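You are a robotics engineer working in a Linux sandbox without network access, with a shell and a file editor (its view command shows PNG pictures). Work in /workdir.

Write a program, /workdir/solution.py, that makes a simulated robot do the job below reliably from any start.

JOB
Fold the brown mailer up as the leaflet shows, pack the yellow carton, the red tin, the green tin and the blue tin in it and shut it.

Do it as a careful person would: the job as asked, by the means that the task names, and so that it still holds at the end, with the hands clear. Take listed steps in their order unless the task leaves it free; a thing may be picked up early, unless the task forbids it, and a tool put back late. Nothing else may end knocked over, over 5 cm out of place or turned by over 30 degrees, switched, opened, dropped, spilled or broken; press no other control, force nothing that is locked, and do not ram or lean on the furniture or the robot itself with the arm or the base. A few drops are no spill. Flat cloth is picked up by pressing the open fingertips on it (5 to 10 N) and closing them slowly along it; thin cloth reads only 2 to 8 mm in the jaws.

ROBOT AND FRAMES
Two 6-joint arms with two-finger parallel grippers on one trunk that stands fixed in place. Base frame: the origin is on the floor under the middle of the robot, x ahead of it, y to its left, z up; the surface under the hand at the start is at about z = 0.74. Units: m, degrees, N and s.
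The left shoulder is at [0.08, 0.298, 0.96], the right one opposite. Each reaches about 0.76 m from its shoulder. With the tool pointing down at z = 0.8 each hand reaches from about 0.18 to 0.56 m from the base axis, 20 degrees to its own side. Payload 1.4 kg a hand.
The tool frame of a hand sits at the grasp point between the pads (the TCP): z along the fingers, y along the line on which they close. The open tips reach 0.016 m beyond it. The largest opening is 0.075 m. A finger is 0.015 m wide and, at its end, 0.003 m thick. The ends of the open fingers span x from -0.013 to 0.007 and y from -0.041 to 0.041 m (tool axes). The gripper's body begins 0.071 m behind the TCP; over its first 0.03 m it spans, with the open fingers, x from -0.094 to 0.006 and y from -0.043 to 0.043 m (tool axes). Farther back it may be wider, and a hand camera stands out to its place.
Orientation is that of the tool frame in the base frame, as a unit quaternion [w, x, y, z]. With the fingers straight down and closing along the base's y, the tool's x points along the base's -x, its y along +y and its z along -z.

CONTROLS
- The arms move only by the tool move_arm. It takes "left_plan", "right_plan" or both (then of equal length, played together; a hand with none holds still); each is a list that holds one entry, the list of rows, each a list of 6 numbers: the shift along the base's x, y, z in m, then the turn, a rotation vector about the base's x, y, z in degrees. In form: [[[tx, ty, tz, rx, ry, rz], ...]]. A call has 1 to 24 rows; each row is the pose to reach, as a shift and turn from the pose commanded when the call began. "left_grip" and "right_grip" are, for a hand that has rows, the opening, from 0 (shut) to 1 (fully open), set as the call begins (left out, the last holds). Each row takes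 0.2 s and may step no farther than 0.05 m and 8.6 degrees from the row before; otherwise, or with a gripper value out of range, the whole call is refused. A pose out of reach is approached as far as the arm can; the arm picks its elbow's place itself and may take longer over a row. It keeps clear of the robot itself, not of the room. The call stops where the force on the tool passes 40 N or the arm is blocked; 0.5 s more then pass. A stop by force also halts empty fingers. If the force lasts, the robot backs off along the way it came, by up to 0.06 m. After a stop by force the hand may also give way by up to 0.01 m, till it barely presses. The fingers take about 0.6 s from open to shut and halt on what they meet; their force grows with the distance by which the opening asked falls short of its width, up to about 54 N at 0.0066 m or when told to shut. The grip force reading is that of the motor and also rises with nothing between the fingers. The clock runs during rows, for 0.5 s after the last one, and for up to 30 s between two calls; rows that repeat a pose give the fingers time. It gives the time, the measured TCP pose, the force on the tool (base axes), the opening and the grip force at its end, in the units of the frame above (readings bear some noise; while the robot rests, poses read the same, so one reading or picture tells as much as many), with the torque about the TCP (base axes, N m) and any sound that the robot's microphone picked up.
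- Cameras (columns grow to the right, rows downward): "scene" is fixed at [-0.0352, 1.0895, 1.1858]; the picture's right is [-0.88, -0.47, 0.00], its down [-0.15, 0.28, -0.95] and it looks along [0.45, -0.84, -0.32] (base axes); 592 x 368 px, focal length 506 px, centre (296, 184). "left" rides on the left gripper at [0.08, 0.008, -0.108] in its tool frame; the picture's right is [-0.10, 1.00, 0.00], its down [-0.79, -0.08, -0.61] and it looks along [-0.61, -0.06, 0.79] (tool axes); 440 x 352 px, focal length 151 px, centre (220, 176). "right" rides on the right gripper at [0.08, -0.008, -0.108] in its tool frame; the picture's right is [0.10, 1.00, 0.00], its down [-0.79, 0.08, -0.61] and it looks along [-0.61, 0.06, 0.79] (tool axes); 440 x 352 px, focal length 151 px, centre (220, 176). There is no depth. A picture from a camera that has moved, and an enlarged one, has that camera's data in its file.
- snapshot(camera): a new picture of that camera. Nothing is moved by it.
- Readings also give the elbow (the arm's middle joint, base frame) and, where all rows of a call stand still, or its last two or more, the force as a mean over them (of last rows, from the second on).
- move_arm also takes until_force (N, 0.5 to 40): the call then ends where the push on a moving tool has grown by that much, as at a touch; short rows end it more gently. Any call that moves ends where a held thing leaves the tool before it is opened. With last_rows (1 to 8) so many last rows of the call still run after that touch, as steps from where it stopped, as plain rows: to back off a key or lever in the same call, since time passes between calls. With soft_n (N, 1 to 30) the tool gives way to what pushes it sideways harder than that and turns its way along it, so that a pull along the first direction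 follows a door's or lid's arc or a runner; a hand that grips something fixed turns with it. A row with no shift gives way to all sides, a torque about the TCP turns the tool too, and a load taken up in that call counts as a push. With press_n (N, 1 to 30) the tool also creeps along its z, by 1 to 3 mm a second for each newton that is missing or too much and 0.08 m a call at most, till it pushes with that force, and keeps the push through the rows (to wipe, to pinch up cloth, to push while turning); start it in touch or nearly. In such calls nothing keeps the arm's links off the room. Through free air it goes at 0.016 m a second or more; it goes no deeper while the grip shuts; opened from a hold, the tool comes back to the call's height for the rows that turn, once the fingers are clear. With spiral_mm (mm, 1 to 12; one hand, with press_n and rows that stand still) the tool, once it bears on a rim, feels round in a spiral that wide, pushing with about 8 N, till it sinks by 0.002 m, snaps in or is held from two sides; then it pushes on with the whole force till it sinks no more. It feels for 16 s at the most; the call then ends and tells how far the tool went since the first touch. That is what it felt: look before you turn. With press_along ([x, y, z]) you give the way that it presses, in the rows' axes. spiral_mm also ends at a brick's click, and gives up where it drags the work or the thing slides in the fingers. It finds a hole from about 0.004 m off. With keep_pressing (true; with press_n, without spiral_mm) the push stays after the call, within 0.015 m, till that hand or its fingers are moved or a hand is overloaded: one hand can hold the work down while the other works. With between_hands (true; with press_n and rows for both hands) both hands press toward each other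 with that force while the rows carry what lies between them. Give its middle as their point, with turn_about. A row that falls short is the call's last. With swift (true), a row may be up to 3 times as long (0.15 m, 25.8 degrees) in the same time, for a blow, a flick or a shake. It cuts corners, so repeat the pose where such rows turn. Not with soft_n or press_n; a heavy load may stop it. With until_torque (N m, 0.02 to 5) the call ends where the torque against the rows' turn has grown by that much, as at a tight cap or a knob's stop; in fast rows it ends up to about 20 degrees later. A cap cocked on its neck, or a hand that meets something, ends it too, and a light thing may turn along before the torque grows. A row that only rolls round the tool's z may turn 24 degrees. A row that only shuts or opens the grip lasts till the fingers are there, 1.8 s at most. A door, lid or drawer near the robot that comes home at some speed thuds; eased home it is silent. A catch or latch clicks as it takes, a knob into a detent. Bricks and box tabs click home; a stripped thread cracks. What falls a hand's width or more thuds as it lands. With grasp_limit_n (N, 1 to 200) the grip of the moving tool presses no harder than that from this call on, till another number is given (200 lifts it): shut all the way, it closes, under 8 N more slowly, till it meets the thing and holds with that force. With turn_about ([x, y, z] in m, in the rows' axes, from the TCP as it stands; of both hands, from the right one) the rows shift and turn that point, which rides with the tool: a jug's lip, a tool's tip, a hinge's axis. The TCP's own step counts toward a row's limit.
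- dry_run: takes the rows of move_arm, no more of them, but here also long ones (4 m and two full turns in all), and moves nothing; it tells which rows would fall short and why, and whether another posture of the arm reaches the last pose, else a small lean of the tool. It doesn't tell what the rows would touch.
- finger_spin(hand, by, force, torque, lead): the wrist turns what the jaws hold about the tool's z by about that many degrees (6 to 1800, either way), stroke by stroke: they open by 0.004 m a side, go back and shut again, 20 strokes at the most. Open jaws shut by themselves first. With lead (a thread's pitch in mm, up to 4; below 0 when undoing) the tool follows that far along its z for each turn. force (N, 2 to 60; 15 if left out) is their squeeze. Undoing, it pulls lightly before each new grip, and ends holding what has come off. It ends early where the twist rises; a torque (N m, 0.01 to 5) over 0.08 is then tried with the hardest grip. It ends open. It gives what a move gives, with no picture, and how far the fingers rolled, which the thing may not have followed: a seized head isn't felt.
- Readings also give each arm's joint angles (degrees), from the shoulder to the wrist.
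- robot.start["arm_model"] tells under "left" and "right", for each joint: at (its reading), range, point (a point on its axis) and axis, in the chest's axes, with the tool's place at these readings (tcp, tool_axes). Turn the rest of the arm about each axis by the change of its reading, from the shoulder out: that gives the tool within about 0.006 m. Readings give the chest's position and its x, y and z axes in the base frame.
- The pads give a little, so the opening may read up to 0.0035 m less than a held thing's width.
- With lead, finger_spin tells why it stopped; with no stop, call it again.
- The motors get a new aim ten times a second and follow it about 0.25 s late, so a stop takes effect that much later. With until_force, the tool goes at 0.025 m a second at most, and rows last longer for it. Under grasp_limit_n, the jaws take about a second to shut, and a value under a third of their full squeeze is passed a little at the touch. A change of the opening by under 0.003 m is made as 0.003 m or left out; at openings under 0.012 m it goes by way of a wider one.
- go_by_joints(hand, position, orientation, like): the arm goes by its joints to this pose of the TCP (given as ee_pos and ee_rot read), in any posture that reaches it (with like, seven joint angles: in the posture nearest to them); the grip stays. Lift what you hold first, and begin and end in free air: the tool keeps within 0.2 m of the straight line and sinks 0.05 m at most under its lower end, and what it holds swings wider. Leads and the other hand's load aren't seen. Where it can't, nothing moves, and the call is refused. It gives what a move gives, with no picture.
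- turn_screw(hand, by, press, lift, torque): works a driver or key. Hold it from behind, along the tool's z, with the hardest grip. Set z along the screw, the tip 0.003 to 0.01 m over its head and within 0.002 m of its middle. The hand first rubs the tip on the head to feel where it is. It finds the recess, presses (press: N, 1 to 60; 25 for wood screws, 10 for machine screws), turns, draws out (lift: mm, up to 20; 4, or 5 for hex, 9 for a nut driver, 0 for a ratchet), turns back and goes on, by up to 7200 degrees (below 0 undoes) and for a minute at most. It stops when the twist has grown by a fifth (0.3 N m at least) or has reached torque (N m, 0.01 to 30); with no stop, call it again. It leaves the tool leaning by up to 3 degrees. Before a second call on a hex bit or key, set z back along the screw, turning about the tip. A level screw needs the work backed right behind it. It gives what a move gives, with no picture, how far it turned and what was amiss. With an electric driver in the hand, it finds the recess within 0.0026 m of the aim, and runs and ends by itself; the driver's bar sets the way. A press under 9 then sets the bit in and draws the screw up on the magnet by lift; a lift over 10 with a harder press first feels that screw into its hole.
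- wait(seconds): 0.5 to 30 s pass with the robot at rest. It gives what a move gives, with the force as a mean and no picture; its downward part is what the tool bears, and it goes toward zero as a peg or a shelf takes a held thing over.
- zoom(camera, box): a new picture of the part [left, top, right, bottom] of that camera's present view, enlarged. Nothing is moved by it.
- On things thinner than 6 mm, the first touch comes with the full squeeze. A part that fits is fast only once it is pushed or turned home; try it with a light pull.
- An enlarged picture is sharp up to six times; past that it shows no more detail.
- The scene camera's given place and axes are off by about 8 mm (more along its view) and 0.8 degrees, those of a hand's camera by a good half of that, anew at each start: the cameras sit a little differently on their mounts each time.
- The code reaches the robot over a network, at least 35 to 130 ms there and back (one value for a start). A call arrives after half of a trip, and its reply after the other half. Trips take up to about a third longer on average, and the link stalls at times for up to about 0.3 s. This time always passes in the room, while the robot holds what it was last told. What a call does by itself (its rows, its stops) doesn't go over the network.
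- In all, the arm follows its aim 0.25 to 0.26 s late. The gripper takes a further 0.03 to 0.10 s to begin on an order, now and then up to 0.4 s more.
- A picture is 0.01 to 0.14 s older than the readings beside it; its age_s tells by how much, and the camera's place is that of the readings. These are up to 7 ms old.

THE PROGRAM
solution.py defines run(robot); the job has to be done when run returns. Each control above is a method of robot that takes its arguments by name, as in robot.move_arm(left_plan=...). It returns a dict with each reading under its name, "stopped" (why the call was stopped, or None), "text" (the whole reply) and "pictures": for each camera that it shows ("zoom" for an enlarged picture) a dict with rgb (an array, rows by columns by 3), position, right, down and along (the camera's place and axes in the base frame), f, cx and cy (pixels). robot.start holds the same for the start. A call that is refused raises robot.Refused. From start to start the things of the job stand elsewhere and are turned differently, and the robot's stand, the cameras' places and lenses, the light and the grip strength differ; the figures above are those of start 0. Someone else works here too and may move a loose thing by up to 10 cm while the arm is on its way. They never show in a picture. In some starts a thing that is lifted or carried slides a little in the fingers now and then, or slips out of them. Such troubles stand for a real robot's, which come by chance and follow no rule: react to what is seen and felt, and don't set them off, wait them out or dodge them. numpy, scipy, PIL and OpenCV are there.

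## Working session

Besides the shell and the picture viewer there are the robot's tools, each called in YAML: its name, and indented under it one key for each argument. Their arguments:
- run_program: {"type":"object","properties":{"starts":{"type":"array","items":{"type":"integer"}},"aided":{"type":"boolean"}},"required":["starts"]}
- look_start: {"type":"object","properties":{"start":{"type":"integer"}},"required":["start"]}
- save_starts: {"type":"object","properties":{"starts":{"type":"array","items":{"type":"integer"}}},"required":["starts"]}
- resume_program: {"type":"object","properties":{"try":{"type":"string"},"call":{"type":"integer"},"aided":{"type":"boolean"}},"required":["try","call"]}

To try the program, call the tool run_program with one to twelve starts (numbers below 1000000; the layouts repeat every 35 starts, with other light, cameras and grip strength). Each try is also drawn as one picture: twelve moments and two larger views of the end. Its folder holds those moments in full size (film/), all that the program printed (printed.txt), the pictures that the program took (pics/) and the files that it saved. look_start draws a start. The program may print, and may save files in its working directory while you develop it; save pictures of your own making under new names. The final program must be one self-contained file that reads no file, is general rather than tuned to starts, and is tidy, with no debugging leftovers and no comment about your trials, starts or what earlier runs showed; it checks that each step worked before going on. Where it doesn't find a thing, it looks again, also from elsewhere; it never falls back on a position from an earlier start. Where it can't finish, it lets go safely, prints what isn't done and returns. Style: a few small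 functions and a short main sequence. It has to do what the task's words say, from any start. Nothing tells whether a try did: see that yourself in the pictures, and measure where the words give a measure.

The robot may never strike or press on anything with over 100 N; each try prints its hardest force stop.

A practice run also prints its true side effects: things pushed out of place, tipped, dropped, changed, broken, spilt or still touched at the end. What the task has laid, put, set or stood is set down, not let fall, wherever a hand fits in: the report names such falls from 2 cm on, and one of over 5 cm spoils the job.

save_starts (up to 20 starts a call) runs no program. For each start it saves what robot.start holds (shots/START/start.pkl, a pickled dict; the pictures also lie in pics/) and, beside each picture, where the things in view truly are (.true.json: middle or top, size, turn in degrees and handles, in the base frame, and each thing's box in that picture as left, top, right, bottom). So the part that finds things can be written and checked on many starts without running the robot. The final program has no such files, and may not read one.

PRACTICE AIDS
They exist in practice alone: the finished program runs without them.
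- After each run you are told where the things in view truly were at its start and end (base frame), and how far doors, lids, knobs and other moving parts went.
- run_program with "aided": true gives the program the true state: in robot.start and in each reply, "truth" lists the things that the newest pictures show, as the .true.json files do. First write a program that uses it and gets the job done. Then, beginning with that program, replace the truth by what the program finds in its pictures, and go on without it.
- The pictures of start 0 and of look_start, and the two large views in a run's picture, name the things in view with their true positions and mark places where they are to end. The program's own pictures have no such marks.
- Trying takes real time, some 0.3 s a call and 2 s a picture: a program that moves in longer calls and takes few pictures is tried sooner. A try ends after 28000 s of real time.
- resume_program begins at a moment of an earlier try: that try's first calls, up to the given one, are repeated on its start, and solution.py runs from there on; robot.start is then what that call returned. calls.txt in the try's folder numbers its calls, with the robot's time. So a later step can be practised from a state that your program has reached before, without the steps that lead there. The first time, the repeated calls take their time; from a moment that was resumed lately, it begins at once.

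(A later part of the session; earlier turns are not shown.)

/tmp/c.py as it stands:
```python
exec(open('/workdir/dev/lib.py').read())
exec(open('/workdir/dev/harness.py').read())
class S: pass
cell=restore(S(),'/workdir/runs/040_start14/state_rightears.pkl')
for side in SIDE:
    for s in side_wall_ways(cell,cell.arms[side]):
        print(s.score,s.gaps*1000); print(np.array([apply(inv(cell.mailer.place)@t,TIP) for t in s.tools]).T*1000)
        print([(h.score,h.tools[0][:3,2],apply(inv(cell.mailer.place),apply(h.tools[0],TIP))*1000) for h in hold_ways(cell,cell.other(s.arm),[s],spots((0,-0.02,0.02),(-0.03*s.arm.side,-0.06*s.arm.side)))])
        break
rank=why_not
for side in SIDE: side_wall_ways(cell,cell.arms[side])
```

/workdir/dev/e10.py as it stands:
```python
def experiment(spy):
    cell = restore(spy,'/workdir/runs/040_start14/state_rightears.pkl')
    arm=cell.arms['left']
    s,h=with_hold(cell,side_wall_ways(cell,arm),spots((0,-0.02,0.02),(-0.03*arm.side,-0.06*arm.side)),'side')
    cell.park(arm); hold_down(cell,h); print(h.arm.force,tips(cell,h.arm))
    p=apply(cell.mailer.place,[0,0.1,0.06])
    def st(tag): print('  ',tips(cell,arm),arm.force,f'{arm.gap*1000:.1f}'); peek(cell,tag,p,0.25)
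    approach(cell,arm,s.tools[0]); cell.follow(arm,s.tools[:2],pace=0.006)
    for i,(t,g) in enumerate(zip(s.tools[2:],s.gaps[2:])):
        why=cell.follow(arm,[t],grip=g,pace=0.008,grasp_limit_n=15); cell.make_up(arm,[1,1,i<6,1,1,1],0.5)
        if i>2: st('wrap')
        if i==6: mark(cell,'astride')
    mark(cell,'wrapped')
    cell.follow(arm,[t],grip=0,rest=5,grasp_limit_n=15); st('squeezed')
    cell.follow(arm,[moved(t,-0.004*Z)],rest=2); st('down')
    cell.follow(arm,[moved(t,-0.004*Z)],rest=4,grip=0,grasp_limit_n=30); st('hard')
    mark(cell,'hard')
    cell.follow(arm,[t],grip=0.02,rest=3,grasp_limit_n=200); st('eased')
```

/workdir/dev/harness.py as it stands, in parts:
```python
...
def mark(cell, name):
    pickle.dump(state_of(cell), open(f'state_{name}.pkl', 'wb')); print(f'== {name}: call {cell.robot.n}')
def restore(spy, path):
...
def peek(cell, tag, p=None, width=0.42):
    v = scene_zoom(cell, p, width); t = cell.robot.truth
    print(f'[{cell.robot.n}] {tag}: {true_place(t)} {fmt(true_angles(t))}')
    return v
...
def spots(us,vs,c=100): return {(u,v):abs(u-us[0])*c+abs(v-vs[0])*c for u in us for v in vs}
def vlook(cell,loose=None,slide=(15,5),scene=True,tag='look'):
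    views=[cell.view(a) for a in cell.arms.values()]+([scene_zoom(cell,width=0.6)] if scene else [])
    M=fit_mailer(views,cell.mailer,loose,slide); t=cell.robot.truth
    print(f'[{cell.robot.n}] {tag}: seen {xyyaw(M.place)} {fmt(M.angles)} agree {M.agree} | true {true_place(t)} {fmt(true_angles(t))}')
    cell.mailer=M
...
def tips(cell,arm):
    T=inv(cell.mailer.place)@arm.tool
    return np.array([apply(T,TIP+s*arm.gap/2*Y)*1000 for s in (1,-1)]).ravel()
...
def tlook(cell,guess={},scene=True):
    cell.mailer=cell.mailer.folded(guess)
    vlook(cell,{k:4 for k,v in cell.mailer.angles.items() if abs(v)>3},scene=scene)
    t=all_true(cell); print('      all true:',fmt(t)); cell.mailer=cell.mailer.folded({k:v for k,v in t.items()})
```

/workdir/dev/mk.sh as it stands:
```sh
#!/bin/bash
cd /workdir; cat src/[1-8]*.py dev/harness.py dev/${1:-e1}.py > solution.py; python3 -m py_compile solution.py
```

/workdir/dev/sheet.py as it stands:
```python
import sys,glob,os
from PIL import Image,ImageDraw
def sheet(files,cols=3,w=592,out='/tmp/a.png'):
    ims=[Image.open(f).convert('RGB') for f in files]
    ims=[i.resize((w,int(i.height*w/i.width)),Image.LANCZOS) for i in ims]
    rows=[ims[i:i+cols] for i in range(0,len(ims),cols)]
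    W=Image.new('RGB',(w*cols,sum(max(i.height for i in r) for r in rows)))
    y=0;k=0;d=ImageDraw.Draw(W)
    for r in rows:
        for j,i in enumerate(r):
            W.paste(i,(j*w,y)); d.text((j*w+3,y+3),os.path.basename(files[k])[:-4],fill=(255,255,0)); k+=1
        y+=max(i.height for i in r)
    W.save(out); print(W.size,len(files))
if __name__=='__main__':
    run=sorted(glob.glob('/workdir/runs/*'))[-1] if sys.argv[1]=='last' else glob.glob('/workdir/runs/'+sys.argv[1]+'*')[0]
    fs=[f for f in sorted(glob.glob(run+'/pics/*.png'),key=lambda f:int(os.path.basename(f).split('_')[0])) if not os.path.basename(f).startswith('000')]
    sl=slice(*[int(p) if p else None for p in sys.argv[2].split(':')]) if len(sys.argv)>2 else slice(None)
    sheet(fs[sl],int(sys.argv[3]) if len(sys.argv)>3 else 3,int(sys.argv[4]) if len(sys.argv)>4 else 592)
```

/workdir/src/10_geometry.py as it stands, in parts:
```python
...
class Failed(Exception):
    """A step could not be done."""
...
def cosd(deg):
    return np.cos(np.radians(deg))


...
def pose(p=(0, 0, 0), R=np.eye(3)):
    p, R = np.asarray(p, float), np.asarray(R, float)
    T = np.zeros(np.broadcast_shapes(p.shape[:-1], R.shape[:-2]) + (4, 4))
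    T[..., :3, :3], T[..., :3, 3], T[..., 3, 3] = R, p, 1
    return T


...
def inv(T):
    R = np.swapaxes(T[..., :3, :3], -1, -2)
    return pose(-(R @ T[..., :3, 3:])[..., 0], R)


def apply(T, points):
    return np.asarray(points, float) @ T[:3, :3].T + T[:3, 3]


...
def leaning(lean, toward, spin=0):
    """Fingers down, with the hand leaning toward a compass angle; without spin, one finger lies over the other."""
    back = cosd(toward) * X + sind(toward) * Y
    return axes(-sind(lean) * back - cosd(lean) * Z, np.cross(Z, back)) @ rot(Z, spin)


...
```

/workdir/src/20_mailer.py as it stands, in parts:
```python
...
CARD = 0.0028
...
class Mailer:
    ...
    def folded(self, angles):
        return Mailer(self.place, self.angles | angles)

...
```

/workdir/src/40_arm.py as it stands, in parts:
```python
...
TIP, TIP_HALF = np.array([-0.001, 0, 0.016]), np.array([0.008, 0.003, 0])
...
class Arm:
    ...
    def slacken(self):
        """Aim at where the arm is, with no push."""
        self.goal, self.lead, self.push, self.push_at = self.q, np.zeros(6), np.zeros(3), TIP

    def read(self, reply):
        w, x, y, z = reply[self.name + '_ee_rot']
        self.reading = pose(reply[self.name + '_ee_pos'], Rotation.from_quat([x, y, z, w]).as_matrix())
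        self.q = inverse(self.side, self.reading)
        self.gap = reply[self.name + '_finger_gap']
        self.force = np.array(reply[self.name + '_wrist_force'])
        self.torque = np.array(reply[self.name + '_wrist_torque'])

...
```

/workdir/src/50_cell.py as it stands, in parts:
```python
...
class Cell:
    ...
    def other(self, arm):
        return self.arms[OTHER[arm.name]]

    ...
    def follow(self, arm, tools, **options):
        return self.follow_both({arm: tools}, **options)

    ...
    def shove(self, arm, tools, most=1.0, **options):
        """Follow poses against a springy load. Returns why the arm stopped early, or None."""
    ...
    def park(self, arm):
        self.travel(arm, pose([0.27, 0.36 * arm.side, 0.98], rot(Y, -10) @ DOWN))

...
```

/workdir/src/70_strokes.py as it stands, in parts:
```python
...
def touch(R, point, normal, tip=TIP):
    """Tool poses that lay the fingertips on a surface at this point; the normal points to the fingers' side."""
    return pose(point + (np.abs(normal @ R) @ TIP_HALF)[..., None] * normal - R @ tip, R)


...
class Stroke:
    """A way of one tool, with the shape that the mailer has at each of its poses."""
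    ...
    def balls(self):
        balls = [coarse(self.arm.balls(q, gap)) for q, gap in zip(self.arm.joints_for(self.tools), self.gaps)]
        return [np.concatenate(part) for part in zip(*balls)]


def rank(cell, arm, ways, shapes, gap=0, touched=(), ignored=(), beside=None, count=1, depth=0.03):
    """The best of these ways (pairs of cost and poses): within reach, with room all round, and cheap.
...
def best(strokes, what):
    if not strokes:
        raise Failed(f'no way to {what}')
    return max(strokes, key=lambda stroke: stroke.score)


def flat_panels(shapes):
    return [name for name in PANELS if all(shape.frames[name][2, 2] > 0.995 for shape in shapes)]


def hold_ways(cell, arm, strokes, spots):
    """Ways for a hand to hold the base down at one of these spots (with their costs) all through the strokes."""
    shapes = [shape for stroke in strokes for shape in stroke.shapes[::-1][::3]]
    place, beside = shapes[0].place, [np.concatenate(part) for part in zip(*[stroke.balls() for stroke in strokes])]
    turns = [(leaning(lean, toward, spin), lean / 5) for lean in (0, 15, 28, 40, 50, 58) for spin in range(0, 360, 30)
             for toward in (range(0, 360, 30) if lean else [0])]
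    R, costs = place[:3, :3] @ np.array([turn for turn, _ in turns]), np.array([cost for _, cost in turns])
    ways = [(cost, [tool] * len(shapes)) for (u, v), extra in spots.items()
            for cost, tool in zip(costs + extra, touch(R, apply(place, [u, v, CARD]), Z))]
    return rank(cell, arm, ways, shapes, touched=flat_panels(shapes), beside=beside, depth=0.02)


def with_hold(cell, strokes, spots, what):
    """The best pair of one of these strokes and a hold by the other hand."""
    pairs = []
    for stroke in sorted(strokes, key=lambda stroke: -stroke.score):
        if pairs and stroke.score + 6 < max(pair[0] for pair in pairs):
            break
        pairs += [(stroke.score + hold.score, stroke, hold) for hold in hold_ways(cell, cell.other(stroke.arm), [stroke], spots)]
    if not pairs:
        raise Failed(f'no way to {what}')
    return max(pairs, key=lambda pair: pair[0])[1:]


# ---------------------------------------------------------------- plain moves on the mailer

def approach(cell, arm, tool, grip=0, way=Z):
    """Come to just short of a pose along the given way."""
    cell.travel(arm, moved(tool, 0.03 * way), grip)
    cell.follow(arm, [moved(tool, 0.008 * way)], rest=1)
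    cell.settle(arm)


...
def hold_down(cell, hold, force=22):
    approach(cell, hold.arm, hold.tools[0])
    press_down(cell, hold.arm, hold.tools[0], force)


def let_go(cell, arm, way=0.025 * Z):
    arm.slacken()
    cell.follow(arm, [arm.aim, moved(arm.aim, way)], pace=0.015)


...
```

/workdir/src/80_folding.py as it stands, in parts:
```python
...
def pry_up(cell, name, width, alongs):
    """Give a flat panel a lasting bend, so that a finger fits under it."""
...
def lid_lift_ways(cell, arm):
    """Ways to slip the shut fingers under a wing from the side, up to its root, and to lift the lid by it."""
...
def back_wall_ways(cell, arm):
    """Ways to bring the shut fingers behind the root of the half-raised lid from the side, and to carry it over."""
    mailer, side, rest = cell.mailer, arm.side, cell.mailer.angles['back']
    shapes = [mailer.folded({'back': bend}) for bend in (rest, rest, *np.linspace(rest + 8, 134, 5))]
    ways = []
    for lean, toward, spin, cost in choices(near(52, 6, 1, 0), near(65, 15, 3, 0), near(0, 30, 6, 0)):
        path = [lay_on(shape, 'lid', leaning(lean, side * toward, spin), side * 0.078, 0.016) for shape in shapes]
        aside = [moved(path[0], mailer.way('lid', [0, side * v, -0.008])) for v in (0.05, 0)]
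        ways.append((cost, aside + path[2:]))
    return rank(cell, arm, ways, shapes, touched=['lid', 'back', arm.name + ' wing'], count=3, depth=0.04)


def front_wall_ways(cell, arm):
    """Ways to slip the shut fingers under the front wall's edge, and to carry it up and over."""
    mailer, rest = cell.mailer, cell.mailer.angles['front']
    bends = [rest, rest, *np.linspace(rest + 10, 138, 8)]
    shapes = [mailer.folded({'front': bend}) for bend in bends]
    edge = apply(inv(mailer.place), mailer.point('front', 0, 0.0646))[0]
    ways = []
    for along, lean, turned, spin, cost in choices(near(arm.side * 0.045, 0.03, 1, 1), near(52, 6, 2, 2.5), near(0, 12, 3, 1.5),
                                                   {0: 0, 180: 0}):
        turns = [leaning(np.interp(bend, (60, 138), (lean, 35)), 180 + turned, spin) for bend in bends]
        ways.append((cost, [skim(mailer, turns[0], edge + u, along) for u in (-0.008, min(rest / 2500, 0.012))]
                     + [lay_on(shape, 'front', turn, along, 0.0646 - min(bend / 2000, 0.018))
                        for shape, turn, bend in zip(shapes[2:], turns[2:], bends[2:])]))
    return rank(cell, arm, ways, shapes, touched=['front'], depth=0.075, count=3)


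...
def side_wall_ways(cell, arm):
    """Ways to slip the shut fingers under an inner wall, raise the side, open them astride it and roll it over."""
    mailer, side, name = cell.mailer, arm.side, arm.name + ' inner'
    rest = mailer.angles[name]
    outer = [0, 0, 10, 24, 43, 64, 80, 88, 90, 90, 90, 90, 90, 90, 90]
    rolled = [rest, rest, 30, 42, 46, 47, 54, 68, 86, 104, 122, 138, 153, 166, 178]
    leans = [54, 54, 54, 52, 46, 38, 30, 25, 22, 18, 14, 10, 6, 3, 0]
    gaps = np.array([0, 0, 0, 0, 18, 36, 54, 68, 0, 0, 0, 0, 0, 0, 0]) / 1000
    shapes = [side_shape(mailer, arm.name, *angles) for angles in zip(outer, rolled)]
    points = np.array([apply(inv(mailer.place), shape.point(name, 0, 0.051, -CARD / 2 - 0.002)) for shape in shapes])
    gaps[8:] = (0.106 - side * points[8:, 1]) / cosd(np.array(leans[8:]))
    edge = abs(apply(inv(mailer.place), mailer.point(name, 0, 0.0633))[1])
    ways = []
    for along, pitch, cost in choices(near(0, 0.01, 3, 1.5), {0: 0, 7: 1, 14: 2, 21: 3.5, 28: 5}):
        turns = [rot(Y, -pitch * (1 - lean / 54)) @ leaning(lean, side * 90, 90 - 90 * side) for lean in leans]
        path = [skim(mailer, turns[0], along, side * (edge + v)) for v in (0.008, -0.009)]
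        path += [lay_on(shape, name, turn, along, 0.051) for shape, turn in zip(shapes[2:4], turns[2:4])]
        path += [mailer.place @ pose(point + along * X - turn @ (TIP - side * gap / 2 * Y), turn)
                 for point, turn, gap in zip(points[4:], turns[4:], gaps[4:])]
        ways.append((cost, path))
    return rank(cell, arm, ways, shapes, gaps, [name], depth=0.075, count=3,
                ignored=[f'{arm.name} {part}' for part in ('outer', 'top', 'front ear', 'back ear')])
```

resume_program:
  try: "040_start14"
  call: 534
  aided: true

```text
start 14: the program ran to its end; ended at 912 s after 43 calls; force stops 0; side effects: mailer is still touched; mailer left side is still touched; mailer left inner is still touched; picture: runs/042_start14/film.png
truly, at the start (base frame, m): brown mailer middle [0.372, 0.043, 0.741], turned -92.0 degrees; yellow carton middle [0.529, -0.175, 0.751], turned -54.0 degrees; brown mailer inside top [0.376, 0.043, 0.743], turned -92.0 degrees; red tin middle [0.313, 0.359, 0.75], turned 120.0 degrees; green tin middle [0.526, 0.245, 0.75], turned -123.0 degrees; blue tin middle [0.27, -0.25, 0.75], turned -76.0 degrees; brown mailer right front ear middle [0.272, -0.082, 0.741], turned to -0.0 degrees (shut 90.0, open 0.0); brown mailer right outer wall middle [0.367, -0.093, 0.741], turned to 0.0 degrees (shut 90.0, open 0.0); brown mailer front wall middle [0.276, 0.047, 0.741], turned to 0.0 degrees (shut 90.0, open 0.0); brown mailer right wall top middle [0.365, -0.129, 0.741], turned to 0.0 degrees (shut 90.0, open 0.0); brown mailer right inner wall middle [0.364, -0.164, 0.741], turned to 0.0 degrees (shut 90.0, open 0.0); brown mailer left front ear middle [0.282, 0.175, 0.741], turned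 to -0.0 degrees (shut 90.0, open 0.0); brown mailer left outer wall middle [0.378, 0.179, 0.741], turned to 0.0 degrees (shut 90.0, open 0.0); brown mailer left wall top middle [0.379, 0.215, 0.741], turned to 0.0 degrees (shut 90.0, open 0.0); brown mailer right back ear middle [0.462, -0.089, 0.741], turned to 0.0 degrees (shut 90.0, open 0.0); brown mailer left inner wall middle [0.381, 0.25, 0.741], turned to 0.0 degrees (shut 90.0, open 0.0)
truly, at the end (base frame, m): brown mailer middle [0.387, -0.082, 0.741], turned -84.0 degrees; yellow carton middle [0.427, -0.598, 0.751], turned 0.0 degrees; brown mailer inside top [0.391, -0.082, 0.743], turned -84.0 degrees; red tin middle [0.313, 0.359, 0.75], turned 120.0 degrees; green tin middle [0.422, 0.448, 0.75], turned 90.0 degrees; blue tin middle [0.305, -0.603, 0.75], turned 32.0 degrees; brown mailer left wall top middle [0.381, -0.02, 0.797], turned to -5.9 degrees (shut 90.0, open 0.0); brown mailer left inner wall middle [0.383, -0.038, 0.773], turned to 117.4 degrees (shut 90.0, open 0.0); brown mailer left outer wall middle [0.378, 0.001, 0.768], turned to 126.4 degrees (shut 90.0, open 0.0); brown mailer left front ear middle [0.299, -0.015, 0.772], turned to 146.3 degrees (shut 90.0, open 0.0); brown mailer left back ear middle [0.46, 0.002, 0.772], turned to 145.8 degrees (shut 90.0, open 0.0); brown mailer front wall middle [0.297, -0.092, 0.76], turned to 34.3 degrees (shut 90.0, open 0.0); brown mailer right front ear middle [0.325, -0.194, 0.783], turned to 81.4 degrees (shut 90.0, open 0.0); brown mailer right outer wall middle [0.402, -0.217, 0.742], turned to 0.1 degrees (shut 90.0, open 0.0); brown mailer back wall middle [0.478, -0.073, 0.76], turned to 34.0 degrees (shut 90.0, open 0.0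); brown mailer right back ear middle [0.472, -0.178, 0.782], turned to 80.4 degrees (shut 90.0, open 0.0)
truly, parts that move: brown mailer right front ear turns from 90 (shut) to 0 (open) degrees: -0 at the start, -0 to 81.4 on the way, 81.4 at the end; brown mailer right outer wall turns from 90 (shut) to 0 (open) degrees: 0 at the start, 0 to 0.1 on the way, 0.1 at the end; brown mailer front wall turns from 90 (shut) to 0 (open) degrees: 0 at the start, 0 to 65.2 on the way, 34.3 at the end; brown mailer right wall top turns from 90 (shut) to 0 (open) degrees: 0 at the start, -1.2 to 0 on the way, -1.2 at the end; brown mailer right inner wall turns from 90 (shut) to 0 (open) degrees: 0 at the start, 0 to 15.9 on the way, 15.9 at the end; brown mailer left front ear turns from 90 (shut) to 0 (open) degrees: -0 at the start, -0 to 159.6 on the way, 146.3 at the end; brown mailer left outer wall turns from 90 (shut) to 0 (open) degrees: 0 at the start, 0 to 126.9 on the way, 126.4 at the end; brown mailer left wall top turns from 90 (shut) to 0 (open) degrees: 0 at the start, -5.9 to 17.8 on the way, -5.9 at the end
[ 0.2 -2.2 26.8] [ -6.3 -34.7   0.4  -6.3 -34.7   0.4]
   [ -0.8 146.6  94.7  -0.8 118.6 116.9] [-5.3  3.4  0.6] 35.8
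[551] wrap: [388. -83.   6. 741.   0.] LI=36 LT=8 front=65 RFE=81 LO=65 RBE=80 back=63 LFE=77 LBE=78
   [ -0.3 126.2  87.1  -0.7  80.1 114.8] [-4.5  4.   2.6] 53.8
[553] wrap: [388. -83.   6. 741.   0.] LI=42 LT=11 front=65 LO=79 RFE=81 LFE=84 LBE=84 RBE=80 back=63
   [  0.1 116.7  70.    0.2  55.4  99.4] [-5.5  3.1  2.8] 68.0
[555] wrap: [388. -83.   6. 741.   0.] LI=52 LT=13 LO=88 LFE=88 LBE=88 front=65 RFE=81 RBE=80 back=63
   [ -0.2 100.5  63.8   0.1  46.4  87.7] [-4.3  2.4 12.4] 59.2
[557] wrap: [388. -83.   6. 741.   0.] LI=59 LT=10 LO=94 LFE=100 LBE=99 front=65 RFE=81 RBE=80 back=63
== astride: call 557
   [-0.9 95.5 61.4 -0.8 40.6 82.9] [-1.2  3.2 21.9] 58.9
[559] wrap: [388. -83.   6. 741.   0.] LI=56 LT=10 LO=100 LFE=116 LBE=114 front=64 RFE=81 RBE=80 back=62
   [-0.7 84.8 56.8 -0.3 36.2 74.3] [-1.1  0.2 21.5] 51.7
[561] wrap: [388. -83.   6. 741.   0.] LI=47 LT=7 LO=112 front=58 LFE=153 RFE=81 LBE=151 RBE=80 back=57
   [-0.9 79.3 52.3 -0.6 38.5 65. ] [-2.  -1.9 24.1] 42.7
[563] wrap: [388. -83.   6. 741.   0.] LT=6 LI=44 LO=120 front=49 RFE=81 LFE=160 LBE=158 RBE=80 back=49
   [-0.7 73.2 47.9 -0.1 39.7 56.7] [-0.4 -5.2 23.4] 34.7
[565] wrap: [388. -83.   6. 741.   0.] LT=5 LI=41 LO=127 front=38 LFE=154 RFE=81 LBE=152 back=36 RBE=80
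   [ 1.3 86.8 34.5  1.7 54.6 39.6] [-2.4 -3.1 12.8] 32.6
[567] wrap: [388. -82.   6. 741.   0.] LT=18 LO=124 LI=93 LFE=145 LBE=145 front=37 RFE=81 back=35 RBE=80
   [ 1.3 86.4 33.7  1.7 54.7 37.8] [-2.5 -3.1 17.4] 32.0
[569] wrap: [388. -82.   6. 741.   0.] LT=17 LO=125 LI=95 LFE=147 LBE=147 front=36 RFE=81 back=35 RBE=80
== wrapped: call 569
   [ 0.2 87.4 33.   0.6 55.7 37. ] [ 1.5 -5.8 16.6] 32.0
[571] squeezed: [388. -82.   6. 741.   0.] LT=17 LO=125 LI=95 LFE=147 LBE=147 front=36 RFE=81 back=35 RBE=80
   [-0.4 88.2 32.   0.1 56.5 36. ] [ 0.  -4.9 21.2] 32.0
[573] down: [387. -82.   6. 741.   0.] LT=17 LO=125 LI=95 LFE=147 LBE=147 front=36 RFE=81 back=35 RBE=80
   [-0.7 87.1 32.7 -0.1 57.2 36.3] [-1.  -2.8 22.4] 30.1
[575] hard: [387. -82.   6. 741.   0.] LT=8 LI=104 LO=125 LFE=147 LBE=146 front=35 RFE=81 back=35 RBE=80
== hard: call 575
   [-0.4 85.5 33.6  0.  57.6 37.1] [ 2.3 -8.2 16.8] 28.1
[577] eased: [387. -82.   6. 741.   0.] LT=-6 LI=117 LO=126 LFE=146 LBE=146 front=34 RFE=81 back=34 RBE=80
```

```bash
cd /workdir; cat runs/042*/printed.txt | cut -c1-200 | head -8; python3 dev/sheet.py 042 : 5 380
```

```text
[ 0.2 -2.2 26.8] [ -6.3 -34.7   0.4  -6.3 -34.7   0.4]
   [ -0.8 146.6  94.7  -0.8 118.6 116.9] [-5.3  3.4  0.6] 35.8
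[551] wrap: [388. -83.   6. 741.   0.] LI=36 LT=8 front=65 RFE=81 LO=65 RBE=80 back=63 LFE=77 LBE=78
   [ -0.3 126.2  87.1  -0.7  80.1 114.8] [-4.5  4.   2.6] 53.8
[553] wrap: [388. -83.   6. 741.   0.] LI=42 LT=11 front=65 LO=79 RFE=81 LFE=84 LBE=84 RBE=80 back=63
   [  0.1 116.7  70.    0.2  55.4  99.4] [-5.5  3.1  2.8] 68.0
[555] wrap: [388. -83.   6. 741.   0.] LI=52 LT=13 LO=88 LFE=88 LBE=88 front=65 RFE=81 RBE=80 back=63
   [ -0.2 100.5  63.8   0.1  46.4  87.7] [-4.3  2.4 12.4] 59.2
(1900, 708) 14
```

View /tmp/a.png

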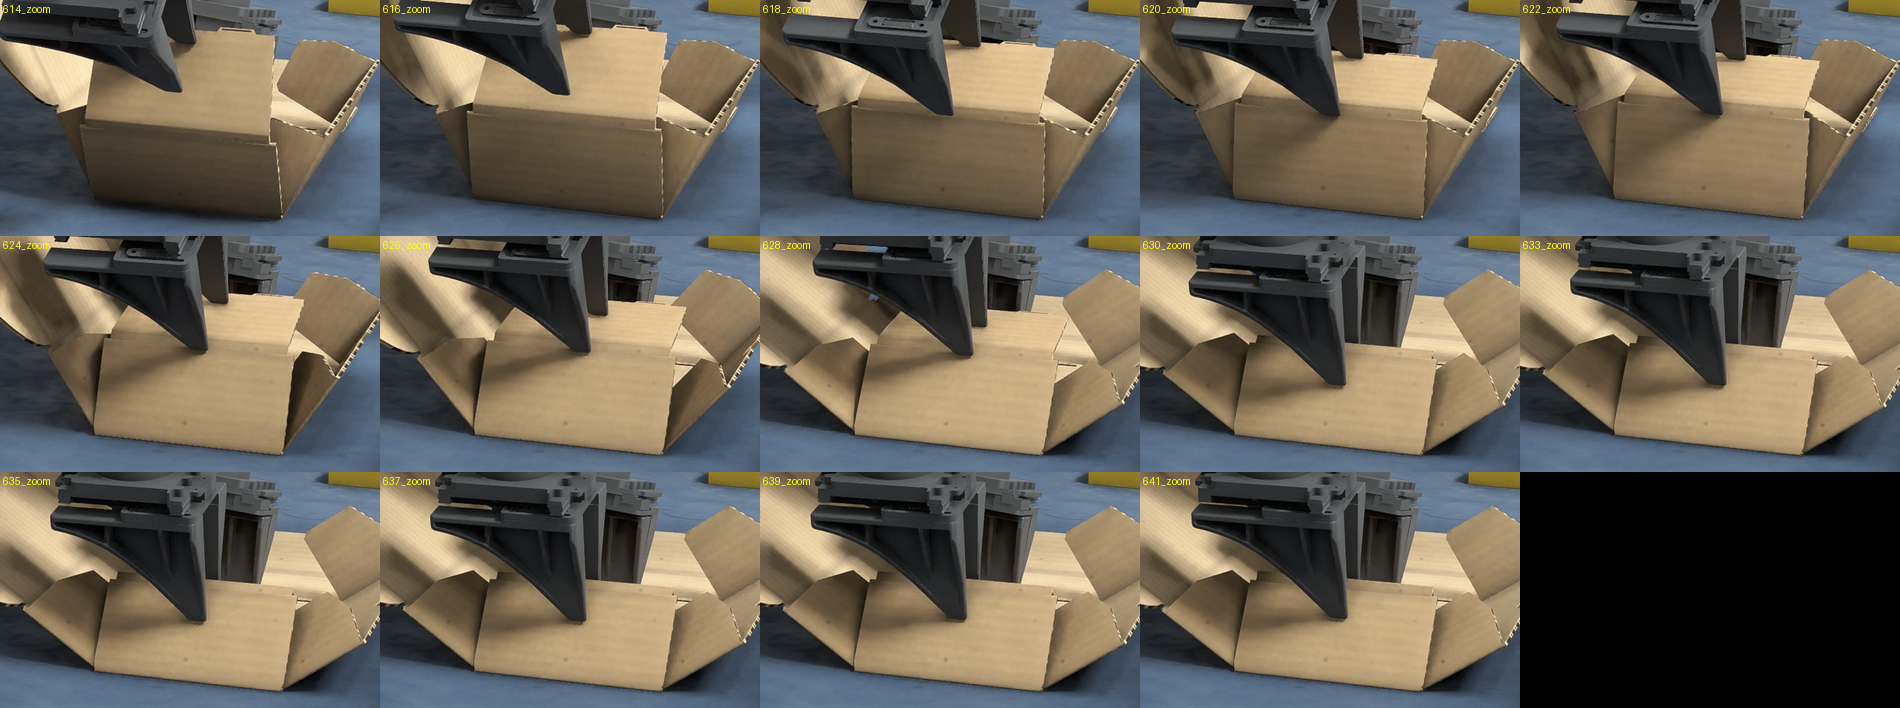

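```bash
cd /workdir; python3 - <<'E'
p='src/80_folding.py'; s=open(p).read()
s=s.replace("""    outer = [0, 0, 10, 24, 43, 64, 80, 88, 90, 90, 90, 90, 90, 90, 90]
    rolled = [rest, rest, 30, 42, 46, 47, 54, 68, 86, 104, 122, 138, 153, 166, 178]
    leans = [54, 54, 54, 52, 46, 38, 30, 25, 22, 18, 14, 10, 6, 3, 0]
    gaps = np.array([0, 0, 0, 0, 18, 36, 54, 68, 0, 0, 0, 0, 0, 0, 0]) / 1000
""","""    outer = [0, 0, 10, 24, 43, 64, 78, 85, 85, 85, 86, 87, 88, 89, 90]
    rolled = [rest, rest, 30, 42, 46, 47, 54, 68, 88, 106, 122, 138, 152, 164, 174]
    leans = [54, 54, 54, 52, 46, 40, 34, 30, 30, 26, 20, 14, 8, 3, 0]
    gaps = np.array([0, 0, 0, 0, 18, 38, 58, 75, 75, 0, 0, 0, 0, 0, 0]) / 1000
""")
s=s.replace("    gaps[8:] = (0.106 - side * points[8:, 1]) / cosd(np.array(leans[8:]))","    gaps[9:] = (np.array([114, 111, 109, 108, 107, 106]) / 1000 - side * points[9:, 1]) / cosd(np.array(leans[9:]))")
open(p,'w').write(s)
E
python3 /tmp/c.py | sed 's/np.float64//g' | head -5; sed -i 's/if i>2: st/if i>4: st/' dev/e10.py; dev/mk.sh e10
```

```text
12.0 [ 0.   0.   0.   0.  18.  38.  58.  75.  75.  63.2 54.4 44.8 35.2 25.8 17.2]
[[  0.    0.   -0.    0.    0.    0.    0.   -0.   -0.   -0.    0.   -0.   -0.   -0.   -0. ]
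 [244.  227.  215.9 193.1 165.7 133.3 109.4  96.6  90.2  85.6  85.5  87.3  90.6  94.1  97.4]
 [  5.4   5.4  43.7  76.3  95.6 103.1  95.9  80.5  63.9  52.8  42.9  33.7  27.2  22.9  20.1]]
[((9.0), array([ 0.1,  0.2, -1. ]), array([ -0. , -30. ,   4.5]))]
```

resume_program:
  try: "040_start14"
  call: 534
  aided: true

```text
start 14: the program ran to its end; ended at 911 s after 41 calls; force stops 1, the hardest at 40 N; side effects: mailer is still touched; mailer left side is still touched; mailer left roll is still touched; mailer left inner is still touched; picture: runs/043_start14/film.png
truly, at the start (base frame, m): brown mailer middle [0.372, 0.043, 0.741], turned -92.0 degrees; yellow carton middle [0.529, -0.175, 0.751], turned -54.0 degrees; brown mailer inside top [0.376, 0.043, 0.743], turned -92.0 degrees; red tin middle [0.313, 0.359, 0.75], turned 120.0 degrees; green tin middle [0.526, 0.245, 0.75], turned -123.0 degrees; blue tin middle [0.27, -0.25, 0.75], turned -76.0 degrees; brown mailer right front ear middle [0.272, -0.082, 0.741], turned to -0.0 degrees (shut 90.0, open 0.0); brown mailer right outer wall middle [0.367, -0.093, 0.741], turned to 0.0 degrees (shut 90.0, open 0.0); brown mailer front wall middle [0.276, 0.047, 0.741], turned to 0.0 degrees (shut 90.0, open 0.0); brown mailer right wall top middle [0.365, -0.129, 0.741], turned to 0.0 degrees (shut 90.0, open 0.0); brown mailer right inner wall middle [0.364, -0.164, 0.741], turned to 0.0 degrees (shut 90.0, open 0.0); brown mailer left front ear middle [0.282, 0.175, 0.741], turned to -0.0 degrees (shut 90.0, open 0.0); brown mailer left outer wall middle [0.378, 0.179, 0.741], turned to 0.0 degrees (shut 90.0, open 0.0); brown mailer left wall top middle [0.379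, 0.215, 0.741], turned to 0.0 degrees (shut 90.0, open 0.0); brown mailer right back ear middle [0.462, -0.089, 0.741], turned to 0.0 degrees (shut 90.0, open 0.0); brown mailer left inner wall middle [0.381, 0.25, 0.741], turned to 0.0 degrees (shut 90.0, open 0.0)
truly, at the end (base frame, m): brown mailer middle [0.387, -0.083, 0.741], turned -84.0 degrees; yellow carton middle [0.427, -0.598, 0.751], turned 0.0 degrees; brown mailer inside top [0.391, -0.083, 0.743], turned -84.0 degrees; red tin middle [0.313, 0.359, 0.75], turned 120.0 degrees; green tin middle [0.422, 0.448, 0.75], turned 90.0 degrees; blue tin middle [0.305, -0.603, 0.75], turned 32.0 degrees; brown mailer left inner wall middle [0.379, -0.004, 0.811], turned to 105.5 degrees (shut 90.0, open 0.0); brown mailer left wall top middle [0.375, 0.027, 0.81], turned to -6.6 degrees (shut 90.0, open 0.0); brown mailer left outer wall middle [0.376, 0.023, 0.774], turned to 83.9 degrees (shut 90.0, open 0.0); brown mailer left front ear middle [0.327, 0.012, 0.782], turned to 87.2 degrees (shut 90.0, open 0.0); brown mailer left back ear middle [0.425, 0.023, 0.781], turned to 87.0 degrees (shut 90.0, open 0.0); brown mailer front wall middle [0.311, -0.091, 0.771], turned to 66.7 degrees (shut 90.0, open 0.0); brown mailer right front ear middle [0.349, -0.192, 0.781], turned to 81.3 degrees (shut 90.0, open 0.0); brown mailer right back ear middle [0.448, -0.182, 0.781], turned to 80.4 degrees (shut 90.0, open 0.0); brown mailer back wall middle [0.463, -0.075, 0.772], turned to 68.3 degrees (shut 90.0, open 0.0); brown mailer right outer wall middle [0.402, -0.218, 0.742], turned to 0.1 degrees (shut 90.0, open 0.0)
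truly, parts that move: brown mailer right front ear turns from 90 (shut) to 0 (open) degrees: -0 at the start, -0 to 81.4 on the way, 81.3 at the end; brown mailer right outer wall turns from 90 (shut) to 0 (open) degrees: 0 at the start, 0 to 0.1 on the way, 0.1 at the end; brown mailer front wall turns from 90 (shut) to 0 (open) degrees: 0 at the start, 0 to 66.7 on the way, 66.7 at the end; brown mailer right wall top turns from 90 (shut) to 0 (open) degrees: 0 at the start, -1.2 to 0 on the way, -1.2 at the end; brown mailer right inner wall turns from 90 (shut) to 0 (open) degrees: 0 at the start, 0 to 15.9 on the way, 15.9 at the end; brown mailer left front ear turns from 90 (shut) to 0 (open) degrees: -0 at the start, -0 to 113.7 on the way, 87.2 at the end; brown mailer left outer wall turns from 90 (shut) to 0 (open) degrees: 0 at the start, 0 to 99.8 on the way, 83.9 at the end; brown mailer left wall top turns from 90 (shut) to 0 (open) degrees: 0 at the start, -6.6 to 13.3 on the way, -6.6 at the end
[ 0.2 -2.2 26.8] [ -6.3 -34.7   0.4  -6.3 -34.7   0.4]
   [  0.3 125.3  64.2  -0.2  60.8 102.7] [-0.7  0.7  4.4] 75.1
[553] wrap: [388. -83.   6. 741.   0.] LI=52 LT=13 LO=84 LFE=87 LBE=87 front=65 RFE=81 RBE=80 back=63
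   [ -0.7 122.5  45.7  -0.2  57.7  83.5] [-0.2  0.3  4.2] 75.1
[555] wrap: [388. -83.   6. 741.   0.] LI=75 LT=13 LO=81 LFE=85 LBE=85 front=65 RFE=81 RBE=80 back=63
== astride: call 555
   [  0.3 110.   41.6  -0.1  53.   71. ] [ 3.9 -0.2  6.5] 64.1
[557] wrap: [388. -83.   6. 741.   0.] LI=88 LT=9 LO=85 LFE=87 LBE=95 front=65 RFE=81 RBE=80 back=63
   [ -0.6 106.8  43.   -0.8  49.8  66.7] [-2.4  5.2 13.1] 61.7
[559] wrap: [388. -83.   6. 741.   0.] LI=94 LT=2 LO=89 LFE=89 LBE=102 front=65 RFE=81 RBE=80 back=63
   [ -0.8 103.1  42.4  -0.9  44.6  61.7] [-2.   4.7 19.9] 61.6
[561] wrap: [388. -83.   6. 741.   0.] LI=92 LT=2 LO=94 LFE=100 LBE=113 front=65 RFE=81 RBE=80 back=65
   [ -3.  102.9  43.2  -2.8  43.6  57.4] [ 2.7  3.1 24.4] 61.0
[563] wrap: [388. -83.   6. 741.   0.] LI=89 LT=5 LO=97 LFE=106 LBE=118 front=66 RFE=81 RBE=80 back=66
   [ -3.8 102.1  41.8  -3.5  42.3  51.8] [ 0.9  2.3 28.8] 60.7
[565] wrap: [388. -83.   6. 741.   0.] LI=87 LT=6 LO=99 LFE=111 LBE=124 front=66 RFE=81 RBE=80 back=67
   [ -4.6 102.2  41.1  -4.3  42.5  49. ] [-1.9  3.2 29.5] 60.3
[567] wrap: [388. -83.   6. 741.   0.] LI=87 LT=6 LO=100 LFE=113 LBE=125 front=66 RFE=81 RBE=80 back=68
== wrapped: call 567
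   [ -4.5 102.   40.9  -4.2  42.2  48.7] [ 0.9  2.1 31. ] 60.3
[569] squeezed: [388. -83.   6. 741.   0.] LI=88 LT=5 LO=100 LFE=114 LBE=126 front=67 RFE=81 RBE=80 back=68
   [ -4.4 101.8  40.1  -4.1  42.2  47.9] [-0.9  3.2 35.5] 60.1
[571] down: [388. -83.   6. 741.   0.] LI=88 LT=5 LO=100 LFE=114 LBE=126 front=67 RFE=81 RBE=80 back=68
stopped: stopped in row 2 (left hand): the force on the tool passed its limit at 40 N (the readings are from after the stop); the commanded pose is now the measured one
   [ -5.3 106.5  45.5  -4.7  42.9  53.6] [-1.4  5.   9.3] 64.1
[573] hard: [387. -83.   6. 741.   0.] LI=90 LT=5 LO=86 LFE=88 LBE=88 front=66 RFE=81 RBE=80 back=68
== hard: call 573
   [ -8.2 114.1  34.2  -7.6  52.5  38.5] [ 3.3 -1.4 30.4] 61.7
[575] eased: [387. -83.   6. 741.   0.] LI=106 LT=-7 LO=84 LFE=87 LBE=87 front=67 RFE=81 RBE=80 back=68
```

```bash
cd /workdir; cat runs/043*/printed.txt | cut -c1-200 | head -4; python3 dev/sheet.py 043 : 4 440
```

```text
[ 0.2 -2.2 26.8] [ -6.3 -34.7   0.4  -6.3 -34.7   0.4]
   [  0.3 125.3  64.2  -0.2  60.8 102.7] [-0.7  0.7  4.4] 75.1
[553] wrap: [388. -83.   6. 741.   0.] LI=52 LT=13 LO=84 LFE=87 LBE=87 front=65 RFE=81 RBE=80 back=63
   [ -0.7 122.5  45.7  -0.2  57.7  83.5] [-0.2  0.3  4.2] 75.1
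(1760, 819) 12
```

View /tmp/a.png

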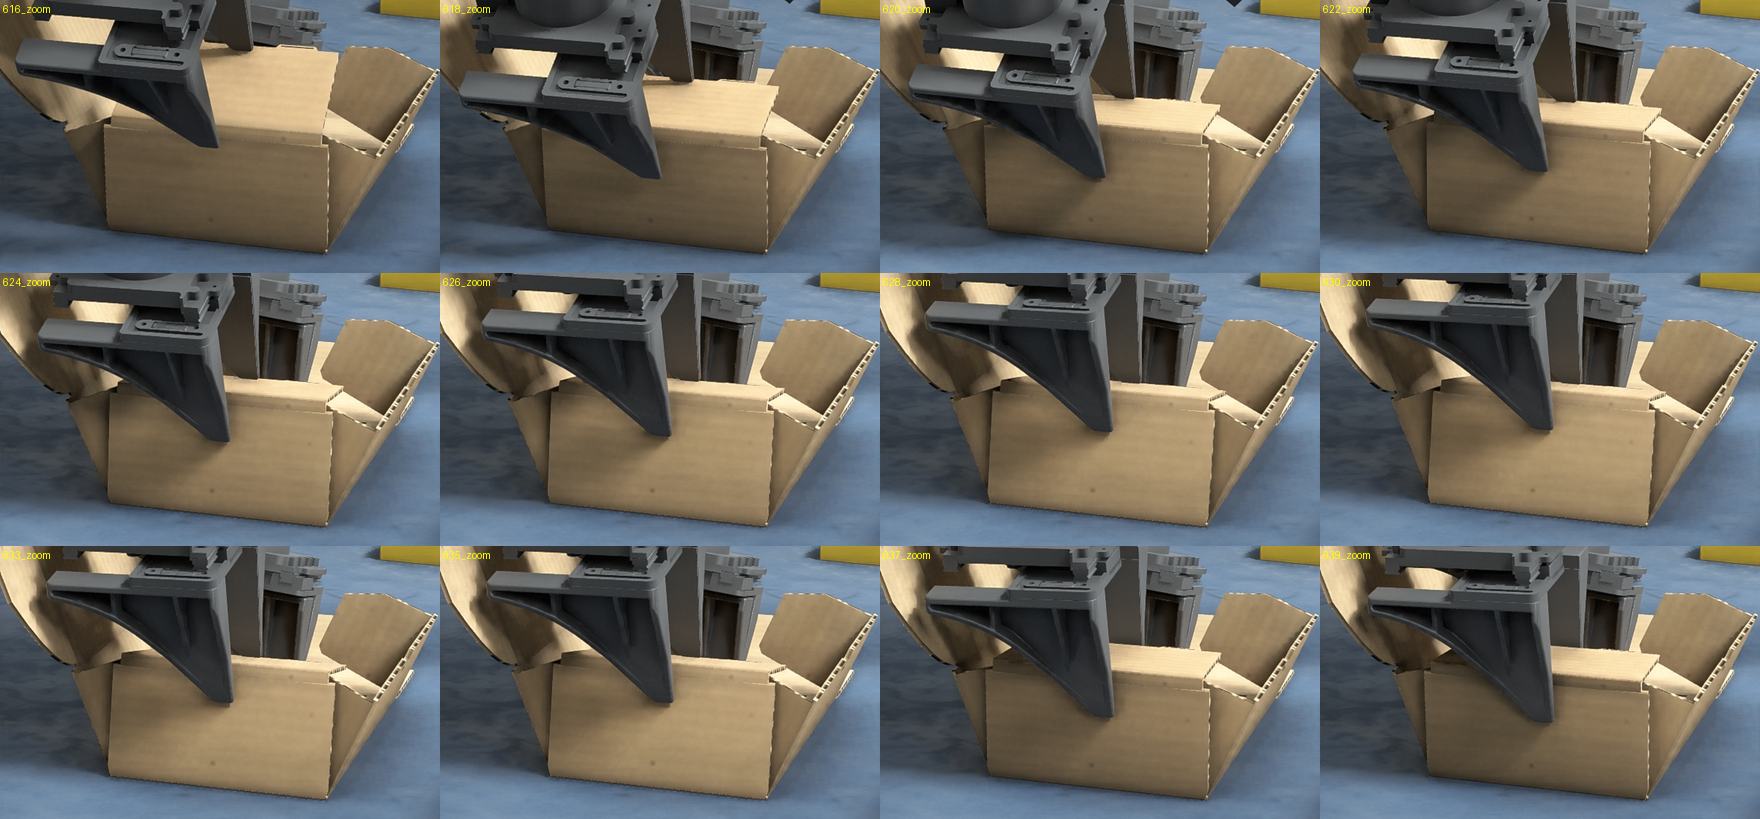

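```bash
cd /workdir; python3 - <<'E'
p='src/70_strokes.py'; s=open(p).read()
i=s.index('def hold_ways'); j=s.index('# ---------------------------------------------------------------- plain moves')
s=s[:i]+'''def hold_ways(cell, arm, strokes, spots):
    """Ways for a hand to hold the base down at one of these spots (with their costs) through the strokes, and to leave."""
    shapes = [shape for stroke in strokes for shape in stroke.shapes[::-1][::3]]
    place, beside = shapes[0].place, [np.concatenate(part) for part in zip(*[stroke.balls() for stroke in strokes])]
    turns = [(leaning(lean, toward, spin), lean / 5) for lean in (0, 15, 28, 40, 50, 58) for spin in range(0, 360, 30)
             for toward in (range(0, 360, 30) if lean else [0])]
    R, costs = place[:3, :3] @ np.array([turn for turn, _ in turns]), np.array([cost for _, cost in turns])
    back = pose(-np.r_[np.zeros(len(shapes)), 0.04, 0.08][:, None] * Z)
    ways = [(cost, tool @ back) for (u, v), extra in spots.items()
            for cost, tool in zip(costs + extra, touch(R, apply(place, [u, v, CARD]), Z))]
    return rank(cell, arm, ways, shapes + shapes[:1] * 2, touched=flat_panels(shapes), beside=beside, depth=0.02)


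def with_hold(cell, strokes, spots, what, steps=None):
    """The best pair of one of these strokes and a hold by the other hand, for all of it or its first steps."""
    pairs = []
    for stroke in sorted(strokes, key=lambda stroke: -stroke.score):
        if pairs and stroke.score + 6 < max(pair[0] for pair in pairs):
            break
        held = Stroke(stroke.arm, stroke.tools[:steps], stroke.shapes[:steps], stroke.gaps[:steps], 0)
        pairs += [(stroke.score + hold.score, stroke, hold) for hold in hold_ways(cell, cell.other(stroke.arm), [held], spots)]
    if not pairs:
        raise Failed(f'no way to {what}')
    return max(pairs, key=lambda pair: pair[0])[1:]


'''+s[j:]
open(p,'w').write(s)
p='src/80_folding.py'; s=open(p).read()
s=s.replace("(rest, rest, *np.linspace(rest + 8, 134, 5))]","(rest, rest, *np.linspace(rest + 8, 126, 4), 144, 160)]")
s=s.replace("bends = [rest, rest, *np.linspace(rest + 10, 138, 8)]","bends = [rest, rest, *np.linspace(rest + 10, 130, 7), 148, 165]")
open(p,'w').write(s)
E
cat > dev/e7.py <<'E'
def go(cell,arm,tools,most=1):
    for t in tools:
        why=cell.shove(arm,[t],most); print('  ',arm.force,cell.other(arm).force,why); peek(cell,'step')
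def experiment(spy):
    cell = restore(spy,'/workdir/runs/032_start14/state_front.pkl')
    cell.mailer=cell.mailer.folded({'front':5})
    pry_up(cell,'front',0.0646,{-0.05:0,0.05:0,-0.075:2,0.075:2}); tlook(cell,{'front':18})
    arm=cell.arms['right']
    s,h=with_hold(cell,lid_lift_ways(cell,arm),spots((0.0,-0.015),(0.03,0.06)),'lid'); print(s.score,h.score)
    cell.park(arm); hold_down(cell,h); print(h.arm.force,tips(cell,h.arm)); vlook(cell,{'front':5},scene=False)
    s=best(lid_lift_ways(cell,arm),'lid')
    approach(cell,arm,s.tools[0]); cell.follow(arm,s.tools[:3],pace=0.006); cell.shove(arm,s.tools[3:],0.5); peek(cell,'lifted')
    arm.slacken(); cell.follow(arm,s.tools[[5,4]]); let_go(cell,arm,-0.08*arm.tool[:3,2])
    let_go(cell,h.arm,-0.05*h.arm.tool[:3,2])
    tlook(cell,{'back':48,'right wing':25})
    mark(cell,'lifted')
    s,h=with_hold(cell,back_wall_ways(cell,arm),spots((-0.02,-0.03,-0.04),(0.04,0.06,0.08)),'back',6)
    print(s.score,h.score,h.tools[0][:3,2],apply(inv(cell.mailer.place),apply(h.tools[0],TIP))*1000)
    hold_down(cell,h); print(h.arm.force,tips(cell,h.arm))
    approach(cell,arm,s.tools[0],way=-s.tools[0][:3,2]); cell.follow(arm,s.tools[:2],pace=0.006); cell.shove(arm,s.tools[2:6]); peek(cell,'half')
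    cell.mailer=s.shapes[5]; let_go(cell,h.arm,-0.08*h.arm.tool[:3,2]); cell.park(h.arm); peek(cell,'alone')
    go(cell,arm,s.tools[6:]); cell.robot.wait(seconds=10); peek(cell,'end'); arm.slacken()
    cell.follow(arm,s.tools[-2:-6:-1]); let_go(cell,arm,-0.08*arm.tool[:3,2]); peek(cell,'released')
    tlook(cell,{'back':90})
    mark(cell,'back')
    arm=cell.arms['left']
    s,h=with_hold(cell,front_wall_ways(cell,arm),spots((0.02,0.0),(0,-0.04,-0.08)),'front',9)
    print(s.score,h.score,s.tools[0][:3,2],h.tools[0][:3,2],apply(inv(cell.mailer.place),apply(h.tools[0],TIP))*1000)
    cell.park(arm); hold_down(cell,h); print(h.arm.force,tips(cell,h.arm)); peek(cell,'held'); mark(cell,'held')
    approach(cell,arm,s.tools[0]); cell.follow(arm,s.tools[:2],pace=0.006); go(cell,arm,s.tools[2:9])
    cell.mailer=s.shapes[8]; let_go(cell,h.arm,-0.08*h.arm.tool[:3,2]); cell.park(h.arm); peek(cell,'alone')
    go(cell,arm,s.tools[9:]); cell.robot.wait(seconds=10); peek(cell,'end'); arm.slacken()
    cell.follow(arm,s.tools[-2:-7:-1]); let_go(cell,arm,-0.06*arm.tool[:3,2]); peek(cell,'released')
    tlook(cell,{'front':95})
    mark(cell,'front')
E
dev/mk.sh e7
```

```text
(no output)
```

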